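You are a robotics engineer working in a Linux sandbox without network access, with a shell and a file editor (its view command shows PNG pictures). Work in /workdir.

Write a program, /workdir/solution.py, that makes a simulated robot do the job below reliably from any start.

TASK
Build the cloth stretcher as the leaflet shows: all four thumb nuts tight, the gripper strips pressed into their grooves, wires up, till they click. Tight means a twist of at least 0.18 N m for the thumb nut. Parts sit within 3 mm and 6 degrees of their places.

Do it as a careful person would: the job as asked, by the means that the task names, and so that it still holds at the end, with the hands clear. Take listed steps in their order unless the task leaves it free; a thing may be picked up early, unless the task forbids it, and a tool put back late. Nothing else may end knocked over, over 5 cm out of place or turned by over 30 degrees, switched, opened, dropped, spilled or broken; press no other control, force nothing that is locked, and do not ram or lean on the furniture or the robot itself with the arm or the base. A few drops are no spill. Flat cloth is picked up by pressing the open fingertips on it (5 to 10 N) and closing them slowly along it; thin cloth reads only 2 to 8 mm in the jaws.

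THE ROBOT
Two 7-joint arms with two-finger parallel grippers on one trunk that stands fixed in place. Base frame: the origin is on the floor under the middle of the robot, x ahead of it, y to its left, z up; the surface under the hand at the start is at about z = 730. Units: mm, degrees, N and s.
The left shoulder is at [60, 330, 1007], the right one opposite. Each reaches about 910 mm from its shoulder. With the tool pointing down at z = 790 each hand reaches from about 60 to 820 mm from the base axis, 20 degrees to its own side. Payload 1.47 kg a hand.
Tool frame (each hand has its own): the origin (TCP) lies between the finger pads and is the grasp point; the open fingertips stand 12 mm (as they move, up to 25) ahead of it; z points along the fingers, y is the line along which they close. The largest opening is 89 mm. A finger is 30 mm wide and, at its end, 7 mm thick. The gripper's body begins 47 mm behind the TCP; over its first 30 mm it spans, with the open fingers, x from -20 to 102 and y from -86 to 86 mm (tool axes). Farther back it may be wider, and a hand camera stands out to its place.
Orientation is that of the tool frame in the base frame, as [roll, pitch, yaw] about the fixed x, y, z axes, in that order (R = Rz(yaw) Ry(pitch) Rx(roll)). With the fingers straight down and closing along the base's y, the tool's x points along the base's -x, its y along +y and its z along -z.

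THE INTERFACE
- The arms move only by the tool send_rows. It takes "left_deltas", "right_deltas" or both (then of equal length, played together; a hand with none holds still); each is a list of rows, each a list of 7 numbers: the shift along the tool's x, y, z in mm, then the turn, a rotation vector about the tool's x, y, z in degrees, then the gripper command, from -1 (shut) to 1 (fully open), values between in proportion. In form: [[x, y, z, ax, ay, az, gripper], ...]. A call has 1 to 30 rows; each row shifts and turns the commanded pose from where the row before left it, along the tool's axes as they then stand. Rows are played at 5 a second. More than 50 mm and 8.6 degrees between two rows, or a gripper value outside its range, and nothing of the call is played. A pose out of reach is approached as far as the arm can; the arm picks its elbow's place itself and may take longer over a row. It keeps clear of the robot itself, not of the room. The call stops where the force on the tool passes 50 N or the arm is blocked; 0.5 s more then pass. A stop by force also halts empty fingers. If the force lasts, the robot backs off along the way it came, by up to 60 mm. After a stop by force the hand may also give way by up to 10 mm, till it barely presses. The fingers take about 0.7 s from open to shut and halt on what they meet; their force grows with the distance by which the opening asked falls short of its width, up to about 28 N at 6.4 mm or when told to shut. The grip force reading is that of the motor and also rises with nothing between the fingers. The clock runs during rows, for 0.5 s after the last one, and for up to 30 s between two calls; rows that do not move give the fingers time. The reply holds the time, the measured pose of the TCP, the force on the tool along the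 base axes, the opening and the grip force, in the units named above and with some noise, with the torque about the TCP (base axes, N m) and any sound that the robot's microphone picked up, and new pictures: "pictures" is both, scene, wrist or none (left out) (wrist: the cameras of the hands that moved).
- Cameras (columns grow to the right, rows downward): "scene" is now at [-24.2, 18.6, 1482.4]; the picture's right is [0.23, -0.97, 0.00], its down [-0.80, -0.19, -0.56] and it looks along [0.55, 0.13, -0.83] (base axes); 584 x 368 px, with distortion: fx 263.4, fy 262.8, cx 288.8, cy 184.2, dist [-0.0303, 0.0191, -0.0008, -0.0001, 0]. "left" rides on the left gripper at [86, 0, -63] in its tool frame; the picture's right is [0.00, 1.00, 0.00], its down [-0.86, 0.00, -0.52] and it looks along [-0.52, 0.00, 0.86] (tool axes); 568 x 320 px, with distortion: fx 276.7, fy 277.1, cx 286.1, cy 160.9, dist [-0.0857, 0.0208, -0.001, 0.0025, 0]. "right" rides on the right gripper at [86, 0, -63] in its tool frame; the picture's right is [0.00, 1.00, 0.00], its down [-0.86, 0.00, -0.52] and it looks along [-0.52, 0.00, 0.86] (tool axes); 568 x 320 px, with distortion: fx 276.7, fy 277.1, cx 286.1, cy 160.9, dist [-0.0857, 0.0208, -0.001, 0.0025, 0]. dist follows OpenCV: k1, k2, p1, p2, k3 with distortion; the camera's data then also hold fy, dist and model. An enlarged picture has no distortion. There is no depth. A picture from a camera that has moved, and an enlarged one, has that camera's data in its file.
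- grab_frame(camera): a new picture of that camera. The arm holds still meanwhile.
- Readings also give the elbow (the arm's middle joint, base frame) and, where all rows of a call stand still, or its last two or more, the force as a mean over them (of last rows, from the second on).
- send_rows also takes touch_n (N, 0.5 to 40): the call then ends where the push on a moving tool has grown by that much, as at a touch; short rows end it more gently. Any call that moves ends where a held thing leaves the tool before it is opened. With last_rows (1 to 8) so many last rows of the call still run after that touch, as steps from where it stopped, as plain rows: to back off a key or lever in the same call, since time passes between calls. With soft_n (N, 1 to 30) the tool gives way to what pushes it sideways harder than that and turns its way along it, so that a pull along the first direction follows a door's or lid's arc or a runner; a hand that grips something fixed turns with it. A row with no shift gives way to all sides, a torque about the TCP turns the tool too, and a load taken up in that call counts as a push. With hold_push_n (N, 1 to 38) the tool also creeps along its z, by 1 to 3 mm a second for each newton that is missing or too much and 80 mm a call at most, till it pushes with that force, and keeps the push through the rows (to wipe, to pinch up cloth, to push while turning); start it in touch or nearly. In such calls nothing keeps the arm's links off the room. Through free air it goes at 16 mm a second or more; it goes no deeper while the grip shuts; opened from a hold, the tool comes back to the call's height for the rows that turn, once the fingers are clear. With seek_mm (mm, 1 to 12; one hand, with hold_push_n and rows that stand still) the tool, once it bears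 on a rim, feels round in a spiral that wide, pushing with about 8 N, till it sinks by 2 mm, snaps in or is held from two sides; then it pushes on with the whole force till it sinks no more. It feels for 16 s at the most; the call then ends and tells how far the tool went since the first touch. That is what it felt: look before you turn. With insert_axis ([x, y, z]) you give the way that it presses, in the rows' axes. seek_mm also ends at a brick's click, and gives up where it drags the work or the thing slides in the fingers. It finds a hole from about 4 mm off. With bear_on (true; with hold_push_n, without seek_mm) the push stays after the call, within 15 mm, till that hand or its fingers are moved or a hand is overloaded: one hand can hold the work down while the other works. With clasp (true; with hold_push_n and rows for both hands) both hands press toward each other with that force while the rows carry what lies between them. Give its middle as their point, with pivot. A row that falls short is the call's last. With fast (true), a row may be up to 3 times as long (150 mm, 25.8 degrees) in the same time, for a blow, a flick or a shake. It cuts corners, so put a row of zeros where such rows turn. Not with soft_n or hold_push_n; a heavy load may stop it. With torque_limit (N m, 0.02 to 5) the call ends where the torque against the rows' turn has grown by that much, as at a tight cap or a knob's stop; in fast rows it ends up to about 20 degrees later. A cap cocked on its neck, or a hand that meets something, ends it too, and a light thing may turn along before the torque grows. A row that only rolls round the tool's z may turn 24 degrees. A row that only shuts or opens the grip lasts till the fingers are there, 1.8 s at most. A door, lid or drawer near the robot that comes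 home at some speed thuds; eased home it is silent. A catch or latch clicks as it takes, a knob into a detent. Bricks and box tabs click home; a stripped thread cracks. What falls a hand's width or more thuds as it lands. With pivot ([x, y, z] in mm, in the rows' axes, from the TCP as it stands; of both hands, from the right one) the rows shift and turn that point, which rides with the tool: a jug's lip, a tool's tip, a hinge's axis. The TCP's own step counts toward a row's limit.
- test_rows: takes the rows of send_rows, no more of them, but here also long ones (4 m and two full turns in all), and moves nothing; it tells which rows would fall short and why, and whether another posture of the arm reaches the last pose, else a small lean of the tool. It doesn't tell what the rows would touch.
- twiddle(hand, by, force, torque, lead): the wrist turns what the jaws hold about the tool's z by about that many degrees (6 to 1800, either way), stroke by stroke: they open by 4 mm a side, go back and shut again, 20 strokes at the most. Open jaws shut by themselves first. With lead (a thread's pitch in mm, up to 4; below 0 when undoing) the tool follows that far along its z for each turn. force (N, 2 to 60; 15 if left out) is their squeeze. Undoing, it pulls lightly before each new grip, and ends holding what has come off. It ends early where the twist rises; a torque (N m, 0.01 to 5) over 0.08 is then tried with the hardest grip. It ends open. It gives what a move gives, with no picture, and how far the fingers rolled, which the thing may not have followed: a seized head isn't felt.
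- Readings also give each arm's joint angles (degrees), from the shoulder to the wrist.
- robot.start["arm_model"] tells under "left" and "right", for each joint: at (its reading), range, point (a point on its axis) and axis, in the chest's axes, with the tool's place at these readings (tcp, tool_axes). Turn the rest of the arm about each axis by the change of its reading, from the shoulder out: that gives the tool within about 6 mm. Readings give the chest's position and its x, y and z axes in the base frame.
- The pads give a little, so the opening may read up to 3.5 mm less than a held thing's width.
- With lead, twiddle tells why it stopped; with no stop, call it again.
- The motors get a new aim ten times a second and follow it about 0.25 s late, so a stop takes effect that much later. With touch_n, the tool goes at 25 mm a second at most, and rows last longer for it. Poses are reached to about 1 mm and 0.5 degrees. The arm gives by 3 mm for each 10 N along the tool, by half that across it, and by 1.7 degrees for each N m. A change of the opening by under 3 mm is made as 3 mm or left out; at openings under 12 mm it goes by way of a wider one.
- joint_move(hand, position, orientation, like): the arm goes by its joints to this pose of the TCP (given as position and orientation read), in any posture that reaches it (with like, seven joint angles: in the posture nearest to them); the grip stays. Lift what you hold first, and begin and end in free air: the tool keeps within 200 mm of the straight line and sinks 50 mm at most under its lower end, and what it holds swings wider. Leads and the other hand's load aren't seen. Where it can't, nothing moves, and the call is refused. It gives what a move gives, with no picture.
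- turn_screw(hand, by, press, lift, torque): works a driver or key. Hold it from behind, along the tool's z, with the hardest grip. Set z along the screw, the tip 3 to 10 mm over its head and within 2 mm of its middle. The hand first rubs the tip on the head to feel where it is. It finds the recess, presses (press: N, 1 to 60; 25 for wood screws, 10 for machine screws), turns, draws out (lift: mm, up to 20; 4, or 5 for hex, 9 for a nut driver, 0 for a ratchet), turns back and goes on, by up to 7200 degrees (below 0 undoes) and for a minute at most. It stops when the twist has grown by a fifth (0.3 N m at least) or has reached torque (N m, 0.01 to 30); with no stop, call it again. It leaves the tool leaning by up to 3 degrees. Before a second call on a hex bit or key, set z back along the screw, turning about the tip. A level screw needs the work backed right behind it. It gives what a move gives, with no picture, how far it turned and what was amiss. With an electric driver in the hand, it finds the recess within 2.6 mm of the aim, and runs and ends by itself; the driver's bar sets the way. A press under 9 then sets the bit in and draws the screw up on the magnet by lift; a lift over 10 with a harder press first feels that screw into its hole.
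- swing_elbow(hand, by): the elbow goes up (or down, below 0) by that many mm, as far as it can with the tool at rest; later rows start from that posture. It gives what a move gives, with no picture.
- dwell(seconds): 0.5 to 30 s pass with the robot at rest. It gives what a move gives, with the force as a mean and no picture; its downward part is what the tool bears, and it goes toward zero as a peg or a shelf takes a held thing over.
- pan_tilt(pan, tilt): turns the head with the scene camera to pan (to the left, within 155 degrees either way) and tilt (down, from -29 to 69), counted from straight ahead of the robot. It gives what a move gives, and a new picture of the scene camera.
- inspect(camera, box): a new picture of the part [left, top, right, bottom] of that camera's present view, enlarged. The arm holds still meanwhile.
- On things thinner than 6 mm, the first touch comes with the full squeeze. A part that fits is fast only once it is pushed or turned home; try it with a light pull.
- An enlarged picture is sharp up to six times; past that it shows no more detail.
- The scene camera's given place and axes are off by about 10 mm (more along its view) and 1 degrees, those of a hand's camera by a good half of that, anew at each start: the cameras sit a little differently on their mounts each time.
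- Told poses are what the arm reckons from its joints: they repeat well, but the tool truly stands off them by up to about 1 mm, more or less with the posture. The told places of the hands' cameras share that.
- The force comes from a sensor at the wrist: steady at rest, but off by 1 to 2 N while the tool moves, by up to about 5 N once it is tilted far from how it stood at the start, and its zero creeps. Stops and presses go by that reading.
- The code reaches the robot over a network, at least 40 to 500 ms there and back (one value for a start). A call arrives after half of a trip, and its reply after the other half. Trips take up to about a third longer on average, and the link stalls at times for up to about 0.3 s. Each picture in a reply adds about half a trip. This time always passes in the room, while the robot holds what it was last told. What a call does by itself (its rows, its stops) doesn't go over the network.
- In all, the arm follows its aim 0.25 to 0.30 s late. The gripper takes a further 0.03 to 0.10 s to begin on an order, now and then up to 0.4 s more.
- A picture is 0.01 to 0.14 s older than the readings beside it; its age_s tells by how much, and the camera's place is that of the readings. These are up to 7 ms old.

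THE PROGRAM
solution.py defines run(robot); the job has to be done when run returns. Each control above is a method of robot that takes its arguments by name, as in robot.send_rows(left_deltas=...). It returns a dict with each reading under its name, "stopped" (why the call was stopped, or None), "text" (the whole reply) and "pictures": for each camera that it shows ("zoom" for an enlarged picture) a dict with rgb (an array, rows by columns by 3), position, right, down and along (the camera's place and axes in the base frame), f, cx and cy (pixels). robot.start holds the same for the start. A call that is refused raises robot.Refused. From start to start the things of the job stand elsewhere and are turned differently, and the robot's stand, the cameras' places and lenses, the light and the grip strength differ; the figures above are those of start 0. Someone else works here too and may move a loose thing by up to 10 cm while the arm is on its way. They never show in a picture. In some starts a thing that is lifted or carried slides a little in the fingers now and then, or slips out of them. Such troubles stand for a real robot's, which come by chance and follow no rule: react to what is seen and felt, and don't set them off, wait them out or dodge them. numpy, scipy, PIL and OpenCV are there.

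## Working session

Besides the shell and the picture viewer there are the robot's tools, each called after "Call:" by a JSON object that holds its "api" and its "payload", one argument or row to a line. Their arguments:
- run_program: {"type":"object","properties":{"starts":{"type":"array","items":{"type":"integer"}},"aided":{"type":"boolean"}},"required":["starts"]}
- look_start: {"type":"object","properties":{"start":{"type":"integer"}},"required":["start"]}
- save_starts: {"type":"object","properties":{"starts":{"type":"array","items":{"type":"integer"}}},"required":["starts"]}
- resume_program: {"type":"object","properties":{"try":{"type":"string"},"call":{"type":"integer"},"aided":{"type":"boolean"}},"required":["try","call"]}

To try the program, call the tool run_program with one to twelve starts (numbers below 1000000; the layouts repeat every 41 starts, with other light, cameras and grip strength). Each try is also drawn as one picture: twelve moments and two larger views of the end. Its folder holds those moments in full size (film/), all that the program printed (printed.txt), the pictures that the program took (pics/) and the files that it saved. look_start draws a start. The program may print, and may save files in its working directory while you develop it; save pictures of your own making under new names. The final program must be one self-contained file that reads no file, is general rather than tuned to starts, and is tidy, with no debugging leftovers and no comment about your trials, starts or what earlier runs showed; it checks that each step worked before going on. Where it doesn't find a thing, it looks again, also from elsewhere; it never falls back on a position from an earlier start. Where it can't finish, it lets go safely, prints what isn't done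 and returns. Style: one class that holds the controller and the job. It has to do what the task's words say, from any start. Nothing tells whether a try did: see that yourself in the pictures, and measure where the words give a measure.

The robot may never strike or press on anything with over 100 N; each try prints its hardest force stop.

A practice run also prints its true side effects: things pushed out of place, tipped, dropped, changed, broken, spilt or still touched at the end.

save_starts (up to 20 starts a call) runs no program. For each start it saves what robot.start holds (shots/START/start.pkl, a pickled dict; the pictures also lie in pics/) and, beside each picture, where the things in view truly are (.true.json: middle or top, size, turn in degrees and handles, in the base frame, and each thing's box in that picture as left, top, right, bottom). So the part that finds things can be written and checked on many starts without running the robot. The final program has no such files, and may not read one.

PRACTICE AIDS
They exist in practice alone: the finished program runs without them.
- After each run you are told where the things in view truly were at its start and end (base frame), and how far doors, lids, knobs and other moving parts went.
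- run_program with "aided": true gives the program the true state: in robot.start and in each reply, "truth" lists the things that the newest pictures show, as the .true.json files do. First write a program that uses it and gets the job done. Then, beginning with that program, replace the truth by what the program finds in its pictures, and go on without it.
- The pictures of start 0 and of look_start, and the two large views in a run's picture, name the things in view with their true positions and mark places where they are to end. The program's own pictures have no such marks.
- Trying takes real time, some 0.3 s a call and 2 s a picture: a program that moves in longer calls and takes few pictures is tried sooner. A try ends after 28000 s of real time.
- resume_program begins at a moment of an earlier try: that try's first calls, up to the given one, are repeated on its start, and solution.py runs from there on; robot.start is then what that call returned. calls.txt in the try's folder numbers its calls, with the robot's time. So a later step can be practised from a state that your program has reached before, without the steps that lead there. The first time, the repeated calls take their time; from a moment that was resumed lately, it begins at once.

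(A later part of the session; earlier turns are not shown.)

```bash
cd /workdir && sed -n 1,270p src/30_find.py
```

```text
    # ------------------------------------------------------------ finding things

    def colours(self, view):
        """How much each pixel looks like each colour of the kit, from 0 to 1."""
        if 'colours' not in view.cache:
            smooth = cv2.GaussianBlur(view.picture['rgb'].astype(np.float32), (0, 0), .9)
            log, glare = np.log(smooth + 3), ramp(smooth[..., 0], 205, 250)
            if view.camera not in self.white:
                neutral = log[(np.ptp(log, axis=2) < .3) & (log[..., 1] >= np.percentile(log[..., 1], 60))]
                self.white[view.camera] = np.median(neutral - neutral[:, 1:2], axis=0)
            red, light, blue = cv2.split(log - self.white[view.camera] * (1 - glare[..., None]))
            red, warm = red - light, red - blue
            mat = warm < -.4
            light = light - (np.median(light[mat]) + .72 if mat.mean() > .05 else np.percentile(light, 80))
            reddish = ramp(red - .52 * warm, -.012, .012)
            view.cache['colours'] = {
                'pale': ramp(warm + .16 * glare, .2, .28) * ramp(red - .33 * warm + .05 * glare, -.085, -.045) * (1 - reddish),
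                'brown': ramp(red, .07, .15) * reddish * ramp(light, .45, .15),
                'black': ramp(light, -.1, -.7) * ramp(warm, -.3, -.2) * ramp(warm, .3, .2),
                'grey': ramp(warm, -.2, -.05) * ramp(warm, .4, .3) * (.2 + ramp(warm, -.05, .25) + 1.3 * ramp(light, .1, -.9)),
                'blue': ramp(warm, -.2, -.35), 'wood': ramp(warm, .1, .4), 'vivid': ramp(red, .6, .8)}
        return view.cache['colours']

    def overhead(self, views, colour, cells, height, masked=()):
        """A map of one colour at a height above the table, each cell from the view that has it most centrally."""
        points = np.dstack([cells, np.full(cells.shape[:2], self.table + height)])
        result, nearest = np.zeros(cells.shape[:2], np.float32), np.full(cells.shape[:2], 1.)
        for view in views:
            camera = self.camera_of(view)
            pixels = project(view.picture, apply(inverse(camera), points))
            off_centre = abs(2 * pixels / view.picture['rgb'].shape[1::-1] - 1).max(2)
            hands = [(view.tools[hand], gripper_boxes(view.widths[hand]) + [[-5], [5]]) for hand in HANDS]
            free = 1 - silhouette(view.picture, camera, placed(*hands, *masked))
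            result = np.where(off_centre < nearest, sample(self.colours(view)[colour] * free, pixels), result)
            nearest = np.minimum(nearest, off_centre)
        return result

    def sightings(self, views, kind, middle, span, count, masked=()):
        """Likely poses of a kind of part within span (x, y) of middle, by colour and size, the best first."""
        shape = SHAPES[kind]
        pitch = 4 if kind == 'base' else 2
        x, y = (np.arange(c - s, c + s, pitch) for c, s in zip(middle, span))
        cells = np.dstack(np.meshgrid(x, y))
        low, high = (self.overhead(views, shape.colour, cells, 5 + share * shape.size[2], masked) for share in (.25, .9))
        image, scales = (np.minimum(low, high) * 2 + low + high) / 4, (.95, 1, 1.05, 1.1) if kind == 'base' else (1,)
        match, headings = max((bar_matches(image, *scale * shape.size[:2] - (4, 3), pitch) for scale in scales), key=lambda maps: maps[0].max())
        found = []
        while len(found) < count and match.max() > .2:
            cell = np.unravel_index(match.argmax(), match.shape)
            pose = shift(*cells[cell], self.table + 6) @ turn(z=headings[cell])
            found.append(Spot(pose, match[cell]))
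            offset = abs((cells - cells[cell]) @ pose[:2, :2])
            match[(offset < (.6 * shape.size[0], 9 if kind == 'cheek' else .6 * shape.size[1] + 4)).all(2)] = 0
        return found

    def clues(self, view, kind):
        """Four maps of a view: a kind's colour, patches of it that no known part explains, and unexplained edges with their angle doubled."""
        shape, picture, camera = SHAPES[kind], view.picture, self.camera_of(view)
        covers = [(view.tools[hand], gripper_boxes(view.widths[hand]) + [[-4], [4]]) for hand in HANDS]
        covers += [(part.pose, part.shape.bulk + [[-2], [2]]) for part in self.loose()]
        alike = [(self.pose_of(part), part.shape.bulk + [[-1], [1]]) for part in self.built() if part.shape.colour in LOOK_ALIKES[shape.colour]]
        free, unexplained = (1 - silhouette(picture, camera, placed(*solids)) for solids in (covers, covers + alike))
        colour, scale = self.colours(view)[shape.colour].clip(0, 1) * free, picture['f'] / max(norm((camera - self.base.pose)[:3, 3]), 200)
        small, large = (cv2.morphologyEx(colour * unexplained, cv2.MORPH_OPEN, np.ones((int(size * scale) | 1,) * 2))
                        for size in (7, 1.6 * shape.size[1:].max()))
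        log = np.log(cv2.GaussianBlur(picture['rgb'].astype(np.float32), (0, 0), .8) + 35)
        dx, dy = (1000 * cv2.Sobel(log, -1, *order) for order in ((1, 0), (0, 1)))
        grain = max(np.median(np.hypot(dx, dy).max(2)), 35)
        edges = cv2.Canny(np.int16(dx), np.int16(dy), 2 * grain, 3.5 * grain, L2gradient=True) // 255 * free
        for part in [self.mat, *self.built()]:
            points, tangents, _ = self.visible(view, part, self.built())
            dashes = project(picture, apply(inverse(camera), points[:, None] + tangents[:, None] * [[-5], [5]]))
            cv2.polylines(edges, list(np.int32(dashes.round())), False, 0, 3)
        doubled = unit(np.dstack([(dy * dy - dx * dx).sum(2), -2 * (dx * dy).sum(2)])) * edges[..., None]
        return Record(view=view, camera=camera, scale=scale, maps=np.dstack([colour, small - large, doubled]).astype(np.float32))

    @staticmethod
    def support(clues, shape, states, blur):
        """How well the clues, blurred by some mm, show a part in each state (middle, roll, pitch, yaw), and show it end where it should."""
        lines = ((0, 0),) if blur > 6 or shape.colour == 'black' else ((0, 0), (1, 1), (1, -1), (-1, 1), (-1, -1))
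        marks = np.float32([[(x, y, z) for x in (-1.35, -.92, -.6, -.3, 0, .3, .6, .92, 1.35)] for y, z in lines] * shape.size / 2)
        points = np.einsum('nij,lkj->nlki', np.float32(Rotation.from_euler('xyz', states[:, 3:], degrees=True).as_matrix()), marks)
        points, stands = points + np.float32(states[:, None, None, :3]), {}
        for clue in clues:
            pixels = project(clue.view.picture, apply(inverse(clue.camera), points))
            seen = sample(cv2.GaussianBlur(clue.maps, (0, 0), blur * clue.scale), pixels.reshape(1000, -1, 2)).reshape(*pixels.shape[:3], 4)
            colour, patch, cosine, sine = np.moveaxis(seen, -1, 0) * within(clue.view.picture, pixels)
            x, y = np.moveaxis(unit(pixels[:, :, -1:] - pixels[:, :, :1]), -1, 0)
            edge = 2.5 * blur * clue.scale * (cosine * (x * x - y * y) + sine * 2 * x * y)
            edge = ramp(edge[:, 0], 0, 1.5) if len(lines) == 1 else 1.5 * ramp(edge[:, 1:], 0, 1).mean(1)
            vote = np.minimum(1.5 * colour[:, 0], 1) * edge * (shape.colour != 'black') + .7 * patch[:, 0]
            stands[id(clue.view.station)] = np.maximum(stands.get(id(clue.view.station), 0), vote)
        votes = sum(stands.values()) / len(stands)
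        return votes[:, 1:-1].mean(1) - .25 * votes[:, [0, -1]].sum(1)

    def triangulate(self, views, kind, middle, span, count):
        """Likely poses of a kind of part at any height and slope, from views from several stands."""
        def distinct(count, room):
            left, found = match.copy(), []
            for _ in range(count):
                found.append(left.argmax())
                offset = (states - states[found[-1]])[:, :3] @ (turn(z=states[found[-1], 5]))[:3, :3]
                same = (abs(offset) < (room * shape.size[0] / 60 + 8, room, room)).all(1)
                left[same & ((abs(wrap(states[:, 5] - states[found[-1], 5], 180)) < room / 2) | (kind == 'nut'))] = -1
            return found

        if len({id(view.station) for view in views}) < 2:
            return []
        shape, chance, clues = SHAPES[kind], np.random.default_rng(0), [self.clues(view, kind) for view in views]
        states = chance.uniform(np.r_[np.subtract(middle, span), self.table + 6, -90, -40, -90],
                                np.r_[np.add(middle, span), self.table + 135, 90, 40, 90], (150000, 6))
        match = self.support(clues, shape, states, 9) * self.on_table(states[:, :3])
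        for blur, spread, seeds in ((7, 1, 150), (4, .6, 60), (2.5, .3, 30), (1.5, .15, 12)):
            states = np.repeat(states[distinct(seeds, 12)], 12000 // seeds, 0)
            ways = np.c_[np.cos(np.radians(states[:, 5])), np.sin(np.radians(states[:, 5])), np.zeros((len(states), 4))]
            states += spread * (chance.normal(0, (7, 7, 7, 50, 5, 5), states.shape) + ways * chance.normal(0, shape.size[0] / 8, (len(states), 1)))
            match = self.support(clues, shape, states, blur) * self.on_table(states[:, :3])
        return [Spot(frame(Rotation.from_euler('xyz', states[k, 3:] * (kind != 'nut'), degrees=True).as_matrix(), states[k, :3]), match[k], True)
                for k in distinct(count, 20) if match[k] > .12]

    def leaflet(self):
        return [(fixture.pose, fixture.boxes) for fixture in self.fixtures if fixture.boxes is LEAFLET]

    def on_table(self, points):
        """Which points are over the table and not in the leaflet."""
        return np.all([inside(apply(inverse(self.mat.pose), points), TABLE_TOP),
                       *[~inside(apply(inverse(pose), points), spans + [[8, 0, 0], [0, 0, 0]]) for pose, spans in self.leaflet()]], axis=0)

    def ground(self, point):
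        """The height of the base, the mat or the table under a point."""
        return self.table + max((height for thing, height in ((self.mat, 8), (self.base, 26))
                                 if (abs(apply(inverse(thing.pose), point)[:2]) < thing.shape.size[:2] / 2).all()), default=0)

    def rested(self, kind, spot, roll):
        """A part at a spot, rolled about its length; on the ground unless the spot is aloft."""
        part = self.new_part(kind, spot.pose @ turn(x=roll) @ shift(*-SHAPES[kind].middle))
        if not spot.aloft:
            part.pose[2, 3] += self.ground(spot.pose[:3, 3]) - lowest(part.pose, part.shape.bulk)
        return part

    def tint(self, views, part):
        """How far the part's place in the views has the part's colour."""
        values, others = [], self.bystanders([part])[1:]
        for view in views:
            camera, points = self.camera_of(view), apply(self.pose_of(part, view.tools), part.shape.filling)
            colour = sample(self.colours(view)[part.shape.colour], project(view.picture, apply(inverse(camera), points[None])))[0]
            values += list(colour[self.in_sight(view, camera, points, [(self.pose_of(other, view.tools), other.shape.solid) for other in others])])
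        return float(np.clip(values, 0, 1).mean()) if values else 0.

    def showing(self, views, point, room):
        """The views that may show something within room of the point."""
        local = [apply(inverse(self.camera_of(view)), point) for view in views]
        return [view for view, p in zip(views, local)
                if within(view.picture, project(view.picture, p), -room * view.picture['f'] / max(p[2], 1))]

    def candidates(self, views, kind, spots, rolls, flat=False):
        """Parts fitted at each spot in each roll, with scores from 0 to 1."""
        found = []
        for spot, roll in itertools.product(spots, rolls):
            part = self.rested(kind, spot, roll)
            near = self.showing(views, spot.pose[:3, 3], part.shape.size[0] / 2)
            sigma = (12, 4, 4, 12, 3, 3) if spot.aloft else (11 if kind == 'strip' else 6, 4, 2.5, 5, 2, 2)
            sigma = (4, 4, 3, 14, 14, 1) if kind == 'nut' else sigma
            part.likeness = self.search(near, part, spot.pose[:3, :3], (4, .6, .5, .1, .1, 1) if flat else sigma)
            part.fit = self.fit(near, [part], [(part, (1, 1, .7, .1, .1, 1) if flat else (3, 3, 2, 6, 6, 3))],
                                (1.2, 1) if flat else (2.5, 1.8, 1.2, 1))[0]
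            part.tint, part.match = self.tint(near, part), spot.match
            part.score = min(part.fit.share * (1.25 if kind == 'nut' else 1), 1) * ramp(part.tint, .2, .65) * ramp(part.fit.count, 10, 30)
            found.append(part)
        return found

    def find_leaflet(self, view):
        """Finds the leaflet behind the mat by the pattern of its drawings, as something to keep clear of."""
        wood = cv2.GaussianBlur(self.colours(view)['wood'], (0, 0), 2.5)
        x, y = np.meshgrid(np.arange(120, 380, 3.), np.arange(-200, 200, 3.))
        feet = apply(self.mat.pose, np.c_[x.ravel(), y.ravel(), 0 * x.ravel()])
        options = []
        for angle in range(-30, 31, 2):
            axes = (self.mat.pose @ turn(z=angle))[:3, :3]
            drawn, blank = (sample(wood, project(view.picture, apply(inverse(self.camera_of(view)), feet[:, None] + spots @ axes.T)))
                            for spots in (DRAWN, BLANK))
            match = drawn.mean(1) - blank.mean(1)
            options.append((match.max(), angle, frame(axes, feet[match.argmax()])))
        match, _, pose = max(options)
        return Record(pose=pose, boxes=LEAFLET) if match > .15 else None

    def lock_on(self, views, error):
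        """Finds the base in views from one stand and sets an error frame of theirs so that it shows in its known place."""
        base, known, stand = self.base, self.base.pose, views[0].stand
        spots = self.sightings(views, 'base', known[:2, 3], (230, 230), 1)
        if not spots:
            raise Trouble('the base is not in sight')
        start = shift(*(spots[0].pose - known)[:2, 3]) @ known
        sight, options = start[:3, 3] - self.camera_of(views[0])[:3, 3], []
        for depth in (-.025, 0, .025):
            base.pose = shift(*depth * sight) @ start
            self.search(views, base, swing(UP, sight)[:3, :3], (3, 3, 6, .7, .7, 1))
            result = self.fit(views, [base], [(base, (5, 5, 8, 1, 1, 1))], (3, 2, 1.3, 1))[0]
            options.append((result.evidence, depth, base.pose))
        base.pose = known
        error.pose = inverse(stand) @ known @ inverse(max(options)[2]) @ stand @ error.pose
        return max(options)[0]

    def scene_views(self):
        """The table in enlarged pictures from the head."""
        middle, station = self.base.pose[:3, 3], Record(pose=np.eye(4), kind='error')
        return [view for x, y in itertools.product((-110, 200), (-520, -200, 120, 440))
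                if (view := self.zoom_on('scene', middle + [(x + a, y + b, 0) for a in (-160, 160) for b in (-165, 165)], station=station))]

    def find_parts(self, views, kinds, middle, span, remembered=()):
        """Adds the loose parts that the views show, as many of each kind as are missing. Remembered ones go before doubtful ones."""
        for kind in kinds:
            missing = len(PLACES[kind]) - sum(part.kind == kind for part in self.parts)
            solids = [(self.pose_of(part), part.shape.solid) for part in self.parts if part.carrier not in HANDS]
            spots = self.sightings(views, kind, middle, span, missing + (10 if kind in ('strip', 'cheek') else 4), solids + self.leaflet())
            spots += [Spot(self.mat.pose @ shift(0, y)) for y in STANDS if kind == 'cheek']
            found = self.candidates(views, kind, spots, (0, 90, 25, -25) if kind == 'strip' else (0,))
            aloft = (self.identify(views, kind, spot) for spot in self.triangulate(views, kind, middle, span, missing + 4))
            found += itertools.islice((part for part in aloft if part.fit.share > .68 and part.score > .6), missing)
            found = [part for part in found if self.noted(self.mirages, kind, part.pose) < (2 if views[0].camera in HANDS else 1)
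                     and part.score > .45 and self.on_table(apply(part.pose, [part.shape.middle]))]
            for part in sorted(found + [part for part in remembered if part.kind == kind], key=self.doubt):
                if missing and gap(placed((part.pose, part.shape.solid)), placed(*solids)) > -5:
                    part.examined |= any(other.kind == kind and apart(other.pose, part.pose)[0] < 8 for other in remembered)
                    self.parts.append(part)
                    solids.append((part.pose, part.shape.solid))
                    missing -= 1

    @staticmethod
    def doubt(part):
        """Above 0 for a find that needs a closer look. A nut has few edges, so its colour match counts too."""
        return 0 if part.examined else .8 - part.score + (.65 - part.match) * (part.kind == 'nut')

    @staticmethod
    def noted(notes, kind, pose):
        """How many of the notes (kind, point) are about this kind of part at this spot."""
        return sum(other == kind and norm(pose[:2, 3] - point[:2]) < 15 for other, point in notes)

    def find_clutter(self, views):
        """Small things of a strong colour that do not belong to the kit, as something to keep clear of."""
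        cells = np.dstack(np.meshgrid(np.arange(-200, 380, 3.), np.arange(-760, 620, 3.))) + self.mat.pose[:2, 3]
        masked = [(self.pose_of(part), part.shape.bulk + [[-6], [6]]) for part in self.parts if part.carrier not in HANDS]
        vivid = self.overhead(views, 'vivid', cells, 20, masked + [(f.pose, f.boxes) for f in self.fixtures])
        _, _, stats, middles = cv2.connectedComponentsWithStats((vivid > .5).astype(np.uint8))
        return [Record(pose=shift(*cells[int(row), int(column)], self.table), boxes=boxes((-22, 22, -22, 22, 0, 46)))
                for (_, _, width, height, area), (column, row) in zip(stats, middles) if area > 35 and 6 < min(width, height) <= max(width, height) < 24]

    def find_seated(self, views):
        """Counts in the parts of the present step that left the fingers over their places and show in them."""
        for kind in [kind for kind in PLACES if self.open_places(kind)][:1]:
            for place in self.open_places(kind):
                part = self.new_part(kind, place @ shift(z=4 if kind == 'nut' else 0))
                part.carrier, part.place, part.sure = 'base', place, True
                if self.noted(self.releases, kind, self.pose_of(part)) and self.noted(self.misfits, kind, self.pose_of(part)) < 2:
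                    near = self.showing(views, self.pose_of(part)[:3, 3], part.shape.size[0] / 2)
                    result = self.fit(near, [part], [(part, (.5, .5, 2 if kind == 'nut' else .5, .2, .2, .2))], (2.5, 1.6, 1))[0]
                    self.note('seated?', kind, result, self.tint(near, part))
                    if result.share > .7 and self.tint(near, part) > .5:
                        self.parts.append(part)

    def take_stock(self, wide, views):
        """Finds the leaflet, clutter and all loose parts in pictures from the head, and checks the doubtful ones from near by."""
        remembered = [part for part in self.loose() if part.examined and self.noted(self.mirages, part.kind, part.pose) < 2]
        for part in remembered:
            part.sure = False
        self.parts = [part for part in self.parts if part is self.base or part.carrier]
        self.fixtures = [Record(pose=self.mat.pose, boxes=np.r_[self.mat.shape.solid, CHEEK_STANDS])]
        self.fixtures += filter(None, [self.find_leaflet(wide)])
        self.find_seated(views)
        region = self.mat.pose[:2, 3] + (80, -50), (300, 630)
```

```bash
cd /workdir && sed -n 271,540p src/30_find.py
```

```text
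        self.find_parts(views, self.unseen(), *region, remembered)
        self.fixtures += self.find_clutter(views)
        for _ in range(2):
            doubtful = [part for part in self.loose() if not part.examined and self.doubt(part) > 0]
            self.verify(doubtful)
            self.find_parts(views, self.unseen() if doubtful else (), *region)
        self.verify([part for part in self.loose() if not part.examined and self.doubt(part) > 0])
        self.sweep()

    def wires(self, views, part, roll):
        """The share of one long face of a strip that shows the wires' pitch, or None if no view shows that face."""
        def ripple(pitch):
            power = sum(cv2.blur(light * wave(2 * np.pi * face[..., 0] / pitch), (40, 1)) ** 2 for wave in (np.sin, np.cos))
            return np.sqrt(cv2.blur(power, (1, 10)) + 1e-8)

        pose, shares = part.pose @ shift(*part.shape.middle) @ turn(x=roll), []
        face = np.dstack(np.meshgrid(np.arange(-69, 69, .3), np.arange(-7.2, 7.2, .3), 8))
        for view in views:
            camera = self.camera_of(view)
            if unit(camera[:3, 3] - pose[:3, 3]) @ pose[:3, 2] > .2:
                pixels = project(view.picture, apply(inverse(camera) @ pose, face))
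                light = np.log(sample(view.picture['rgb'][..., 1].astype(np.float32), pixels) + 10)
                light, shown = light - cv2.blur(light, (8, 1)), within(view.picture, pixels)
                if shown.mean() > .25:
                    shares.append(ramp(2 * ripple(WIRE_PITCH) / (ripple(.7 * WIRE_PITCH) + ripple(1.66 * WIRE_PITCH)), 1.3, 2.2)[shown].mean())
        return float(np.mean(shares)) if shares else None

    def level(self, part):
        """Lays a nearly level part flat if it cannot be leaning on the mat's edge; tells whether it did."""
        middle, axis = apply(part.pose, part.shape.middle), abs(part.pose[2, :3]).argmax()
        up = part.pose[:3, axis] * np.sign(part.pose[2, axis])
        clear = gap(placed((part.pose, part.shape.bulk)), placed((self.mat.pose, self.mat.shape.solid))) > 1
        if angle_between(up, UP) > 14 or not (clear or self.ground(middle) > self.table) or (part.kind == 'nut' and axis != 2):
            return False
        pose = shift(*middle) @ swing(up, UP) @ shift(*-middle) @ part.pose
        drop = lowest(pose, part.shape.bulk) - self.ground(middle)
        if abs(drop) < 5:
            part.pose = shift(z=-drop) @ pose
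        return abs(drop) < 5

    def identify(self, views, kind, spot):
        """The part at a spot, in the rest pose that fits the views best."""
        if kind == 'nut':
            spot = spot._replace(pose=frame(self.mat.pose[:3, :3], spot.pose[:3, 3]))
            poses = [(0, 0), (0, 180), *itertools.product(range(0, 360, 90), (28, 55)), *itertools.product(range(0, 360, 30), [90])]
        else:
            poses = [(0, roll) for roll in ((0, 30, -30, 90) if kind == 'strip' else (0, 30, -30, 90, -90, 180))]
        part = self.best_try(views, kind, [(spot._replace(pose=spot.pose @ turn(z=yaw)), roll) for yaw, roll in poses])
        for _ in range(3 * spot.aloft):
            further = self.best_try(views, kind, [(spot._replace(pose=aloft_spot(part).pose), roll) for roll in (0, 180, 25, -25, 90, -90)])
            if further.rank <= part.rank:
                break
            part = further
        return part

    def best_try(self, views, kind, guesses):
        return max((self.try_pose(views, kind, *guess) for guess in guesses), key=rank_of)

    def by_edges(self, views, kind, spot, roll, sigma):
        """A close guess for try_pose, from a search that goes by edges alone."""
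        part = self.rested(kind, spot, roll)
        self.search(views, part, spot.pose[:3, :3], sigma, colour_weight=0)
        return aloft_spot(part), 0, True

    def look_harder(self, views, rough, part):
        """Tries spots all round a rough pose and all that the views suggest, then small changes of the best; returns the best fit."""
        kind, spot = rough.kind, level_spot(rough)
        if kind == 'nut':
            further = [(Spot(shift(x, y) @ spot), roll) for x in (-12, 0, 12) for y in (-12, 0, 12) for roll in (0, 180)]
        else:
            further = [(Spot(spot @ shift(x, y) @ turn(z=yaw)), 0)
                       for x in (-55, -28, 0, 28, 55) for y in (-9, 0, 9) for yaw in (-13, -6, 0, 6, 13)]
        lead = self.best_try(views, kind, further)
        spots = [Spot(level_spot(lead)), aloft_spot(rough)]
        for finder in self.sightings, self.triangulate:
            spots += finder(views, kind, spot[:2, 3], [rough.shape.size[0] / 2 + 50] * 2, 2)
        lying = [self.by_edges(views, kind, Spot(start @ shift(0, y)), roll, (min(11, rough.shape.size[0] / 6), 5, .3, .05, .05, 3))
                 for start in (spot, level_spot(lead)) for y in (0, -10, 10) for roll in (0, 90)]
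        part = max(part, lead, self.best_try(views, kind, lying), *[self.identify(views, kind, spot) for spot in spots], key=rank_of)
        part = max(part, self.identify(views, kind, aloft_spot(part)), key=rank_of)
        steps = np.random.default_rng(0).normal(0, (3, 2.5, 2, 14, 14 if kind == 'nut' else 2.5, 2), (60, 6))
        for step, roll in zip(steps, itertools.cycle((0, 0, 0, 180))):
            near = Spot(aloft_spot(part).pose @ shift(*step[:3]) @ turn(*step[3:]), aloft=True)
            guess = self.by_edges(views, kind, near, roll, (3, 2, 2, 5, 5 if kind == 'nut' else 2, 2))
            part = max(part, self.try_pose(views, kind, *guess), key=rank_of)
        return part

    def pin_down(self, views, rough):
        """The part at or about a rough pose, on the ground or on other things."""
        kind = rough.kind
        part = self.identify(views, kind, Spot(level_spot(rough)))
        if part.fit.share < .8 or part.tint < .6 or (kind == 'strip' and part.wired < .93):
            part = self.look_harder(views, rough, part)
        part.fit = self.fit(views, [part], [(part, (2, 2, 2, 4, 4, 2)), *self.stations(views)], (1.5, 1, .7, .7))[0]
        leaning, extent = part.pose, corners(part)
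        if self.level(part):
            flat = self.fit(views, [part], [(part, (2, 2, .7, .05, .05, 2)), *self.stations(views)], (1.5, 1, .7, .7))[0]
            if flat.share < part.fit.share - .12 and abs(corners(part) - extent).max() > 3:
                part.pose = leaning
        return part

    def teeter(self, part):
        """How far a bar with nothing to lean on is from lying flat on the ground."""
        points = corners(part)
        grounds = [self.ground(point) for point in (*points, *apply(part.pose, part.shape.filling[:25]))]
        props = [(self.pose_of(other), other.shape.bulk) for other in self.parts] + [(f.pose, f.boxes) for f in self.fixtures[1:]]
        leans = np.ptp(grounds) > 0 or gap(placed((part.pose, part.shape.bulk)), placed((self.mat.pose, CHEEK_STANDS), *props), 5) < 4
        return 0 if leans or part.kind == 'nut' else np.sort(points[:, 2])[3] - grounds[0]

    def try_pose(self, views, kind, spot, roll, flat=False):
        """A part fitted from this spot and roll, with its rank among such tries.

        A strip's wires tell its upper side. A nut's collar shows only faintly, so a fit with the collar up counts for more.
        """
        part = self.candidates(views, kind, [spot], [roll], flat)[0]
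        ground = [(shift(z=self.table), boxes((-2000, 2000, -2000, 2000, -100, 0))), (self.mat.pose, self.mat.shape.solid)]
        ground += [(self.pose_of(other), other.shape.solid) for other in self.built()]
        body = placed((part.pose, part.shape.solid if kind == 'nut' else part.shape.bulk))
        sunk, afloat = -gap(body, placed(*ground)), gap(body, self.obstacles())
        unsupported = max(ramp(afloat, 4, 10), ramp(self.teeter(part), 2.5, 6))
        plausible = (1 - .5 * ramp(sunk, 2.5, 12)) * (1 - .25 * unsupported) * ramp(part.fit.count, -50, 110)
        part.rank, part.score = (part.fit.share + part.likeness / 2) * ramp(part.tint, .2, .5) * plausible, part.score * plausible
        if kind == 'nut':
            part.rank -= COLLAR_BIAS * part.pose[2, 2]
        if kind == 'strip':
            upper, left, lower, right = (self.wires(views, part, face) for face in (0, 90, 180, 270))
            if (lower or 0) > WIRY or (upper is not None and upper < WIRY):
                part.pose = part.pose @ shift(z=part.shape.size[2]) @ turn(x=180)
            part.wired = max(upper or 0, lower or 0)
            part.rank += .4 * ramp(part.wired, .35, .9) - .2 - .3 * (max(left or 0, right or 0) > max(part.wired, WIRY)) - .1 * (part.pose[2, 2] < -.5)
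        return part

    def calibrate(self):
        """Finds the base, then corrects the mounts of all three cameras on it."""
        for pan in (0, 35, -35):
            self.call('pan_tilt', pan=pan, tilt=52)
            wide = self.snap('scene')
            spots = self.sightings([wide], 'base', (550, 0), (450, 750), 1)
            if spots and spots[0].match > .5:
                break
        else:
            raise Trouble('the base is not in sight')
        if pan:
            self.call('pan_tilt', pan=heading(spots[0].pose[:3, 3]), tilt=52)
            self.snap('scene')
        base = self.base = self.new_part('base', shift(z=2) @ spots[0].pose)
        base.sure, self.parts = True, [base]
        close, options = [self.zoom_on('scene', corners(base), 30)], []
        for yaw in wrap(heading(base.pose[:3, 0]) + np.array([0, 90]), 180):
            base.pose = shift(*base.pose[:3, 3]) @ turn(z=yaw)
            options.append((self.lock_on(close, Record(pose=np.eye(4))), yaw))
        base.pose = shift(*base.pose[:3, 3]) @ turn(z=max(options)[1])
        views = []
        for hand in HANDS:
            self.colours(self.snap(hand))
            for twist, tilt in ((-130, 31), (-45, 0), (45, 31), (130, 0)):
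                middle = base.pose[:3, 3]
                toward = (turn(z=heading(middle - self.shoulder[hand]) + twist * SIDE[hand]) @ turn(y=tilt))[:3, 2]
                self.travel(hand, self.viewpoint(hand, middle, 380, self.about(toward), twist * SIDE[hand]).pose)
                views.append(self.zoom_on(hand, corners(base), 40))
                self.lock_on(views[-1:], views[-1].station)
            self.park(hand)
        free = [(base, (30, 30, 3, .2, .2, 5)), *[(self.mount[hand], (6, 6, 9, .6, .6, .6)) for hand in HANDS]]
        if self.fit(views, [base], free + self.stations(views, but_last=False), (2, 1.5, 1, .7, .7))[0].share < .75:
            raise Trouble('the cameras do not agree on the base')
        base.pose = shift(*base.pose[:3, 3]) @ turn(z=heading(base.pose[:3, 0]))
        self.table = base.pose[2, 3] - 8
        views, error = self.scene_views(), (self.mount['scene'], (10, 10, 15, 1, 1, 1))
        self.lock_on(views, self.mount['scene'])
        self.fit(views, [base], [error], (2, 1.3))
        self.find_mat(views)
        self.fit(views, [base, self.mat], [error, (self.mat, (5, 5, .2, .02, .02, 1))], (3, 2.5, 2, 1.5, 1))
        self.take_stock(self.snap('scene'), views)

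    def find_mat(self, views):
        cells = np.dstack(np.meshgrid(np.arange(-300, 300, 3.), np.arange(-600, 600, 3.))) + self.base.pose[:2, 3]
        blue = cv2.morphologyEx(np.uint8(self.overhead(views, 'blue', cells, 8) > .5), cv2.MORPH_OPEN, np.ones((5, 5)))
        if blue.sum() < 3000:
            raise Trouble('the mat is not in sight')
        middle, size, angle = cv2.minAreaRect(np.float32(cells[blue > 0]))
        self.mat = self.new_part('mat', shift(*middle, self.table) @ turn(z=wrap(angle + 90 * (size[0] > size[1]), 180)))
        self.search(views, self.mat, np.eye(3), (4, 4, .1, .01, .01, .4))

    def survey(self):
        """Looks over the whole table anew, with the arms out of the way."""
        for hand in HANDS:
            self.park(hand)
        views = self.scene_views()
        self.locate_base(views, [(self.base, (3, 3, .3, .02, .02, 1))])
        self.take_stock(self.snap('scene'), views)

    def built(self):
        return [part for part in self.parts if part is self.base or part.carrier == 'base']

    def locate_base(self, views, frames, without=None):
        """Fits the base with all that is on it; if it has been moved, looks for it further afield."""
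        base, before, options = self.base, self.base.pose, []
        for sigma in (0, 4, 8):
            base.pose = before
            for spot in self.sightings(views, 'base', before[:2, 3], (260, 260), 1) if sigma == 8 else ():
                yaw = wrap(heading(spot.pose[:3, 0]) - heading(before[:3, 0]), 90)
                base.pose = shift(*(spot.pose - before)[:2, 3]) @ before @ turn(z=yaw)
            if sigma:
                self.search(views, base, np.eye(3), (sigma, sigma, .3, .02, .02, sigma / 3))
            results = self.fit(views, [part for part in self.built() if part is not without], frames, (4, 2.5, 1.5, 1))
            overall = sum(result.share * result.count for result in results) / max(1, sum(result.count for result in results))
            options.append((max(overall, results[0].share - .1), sigma, base.pose))
            if options[-1][0] > .7:
                return
        share, _, base.pose = max(options)
        if share < .5:
            base.pose = before
            raise Trouble('the base does not show where it was')

    def unseen(self):
        """The kinds of which not all parts are accounted for."""
        return [kind for kind in SEARCH_ORDER if sum(part.kind == kind for part in self.parts) < len(PLACES[kind])]

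    def sweep(self):
        """Looks for missing parts with the hand cameras, from above and aslant: about the stretcher first, then all over the table."""
        last = self.releases[-1][1] if self.releases else self.base.pose[:3, 3]
        middles = sorted((apply(self.mat.pose, (x, y, 0)) for y in (-600, -320, -30, 300, 520) for x in (-110, 170)), key=lambda point: norm(point - last))
        for stage, middle in enumerate([self.base.pose[:3, 3] + 40 * UP] + middles):
            views = []
            for toward in ((0, 0, 1), (0, .7, 1), (-.7, 0, 1), (0, -.7, 1)) if self.unseen() else ():
                stand = self.best_viewpoint(middle, 400, self.about(np.array(toward)), across=self.mat.pose[:3, 1])
                if stand.cost < np.inf:
                    self.park(OTHER[stand.hand])
                    self.travel(stand.hand, stand.pose, optional=True)
                    views += [self.snap(stand.hand)] if views else self.tiles(stand.hand)
            if views:
                if stage == 0:
                    self.locate_base(views, [(self.base, (2, 2, .5, .1, .1, .5)), *self.stations(views)])
                known = len(self.parts)
                self.find_parts(views, self.unseen(), middle[:2], (230, 260))
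                self.verify(self.parts[known:])

    def verify(self, parts):
        for part in parts:
            with contextlib.suppress(Trouble):
                self.examine(part)

    def loose(self, kind=None):
        return [part for part in self.parts if part is not self.base and not part.carrier and kind in (None, part.kind)]

    def examine(self, rough, again=True):
        """Looks closely at a loose part from above and aslant, again if it turns up elsewhere; returns it as it truly lies."""
        kind, middle, along = rough.kind, apply(rough.pose, rough.shape.middle), rough.pose[:3, 0]
        distance, across = (200, None) if kind == 'nut' else (280, along)
        marks, solids = apply(rough.pose, rough.shape.filling[:30]), self.obstacles([rough])
        aims = [(aim, 6 * hidden(marks, middle + distance * aim, solids).mean()) for aim in apply(turn(z=heading(along)), SIGHT_LINES)]
        above = self.best_viewpoint(middle, distance, [(aim, cost + angle_between(aim, UP) / 12) for aim, cost in aims], across=across)
        parallax = [norm(aim - above.aim if kind == 'nut' else np.cross(aim - above.aim, along)) for aim, _ in aims]
        aims = [(aim, cost + 4 * ramp(step, .65, 0)) for (aim, cost), step in zip(aims, parallax)]
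        hand, views = above.hand, []
        self.park(OTHER[hand])
        self.grip[hand] = 1.
        for stand in above, self.viewpoint(hand, middle, distance, aims, across=across):
            self.travel(hand, stand.pose)
            views.append(self.zoom_on(hand, corners(rough), 20 if (again and rough.score > .8) or kind == 'nut' else 60))
        self.parts = [part for part in self.parts if part is not rough]
        part = self.pin_down(views, rough)
        enough = (1.48 if kind == 'nut' else 1.38) - .08 * self.vain_searches
        if part.fit.share + part.rank / 2 < enough or not self.on_table(apply(part.pose, [part.shape.middle])):
            self.mirages.append((kind, middle))
            raise Trouble(f'no {kind} lies where one was seen')
        part.sure = part.examined = True
        self.parts.append(part)
        return self.examine(part, False) if again and norm(apply(part.pose, part.shape.middle) - middle) > 15 else part
```

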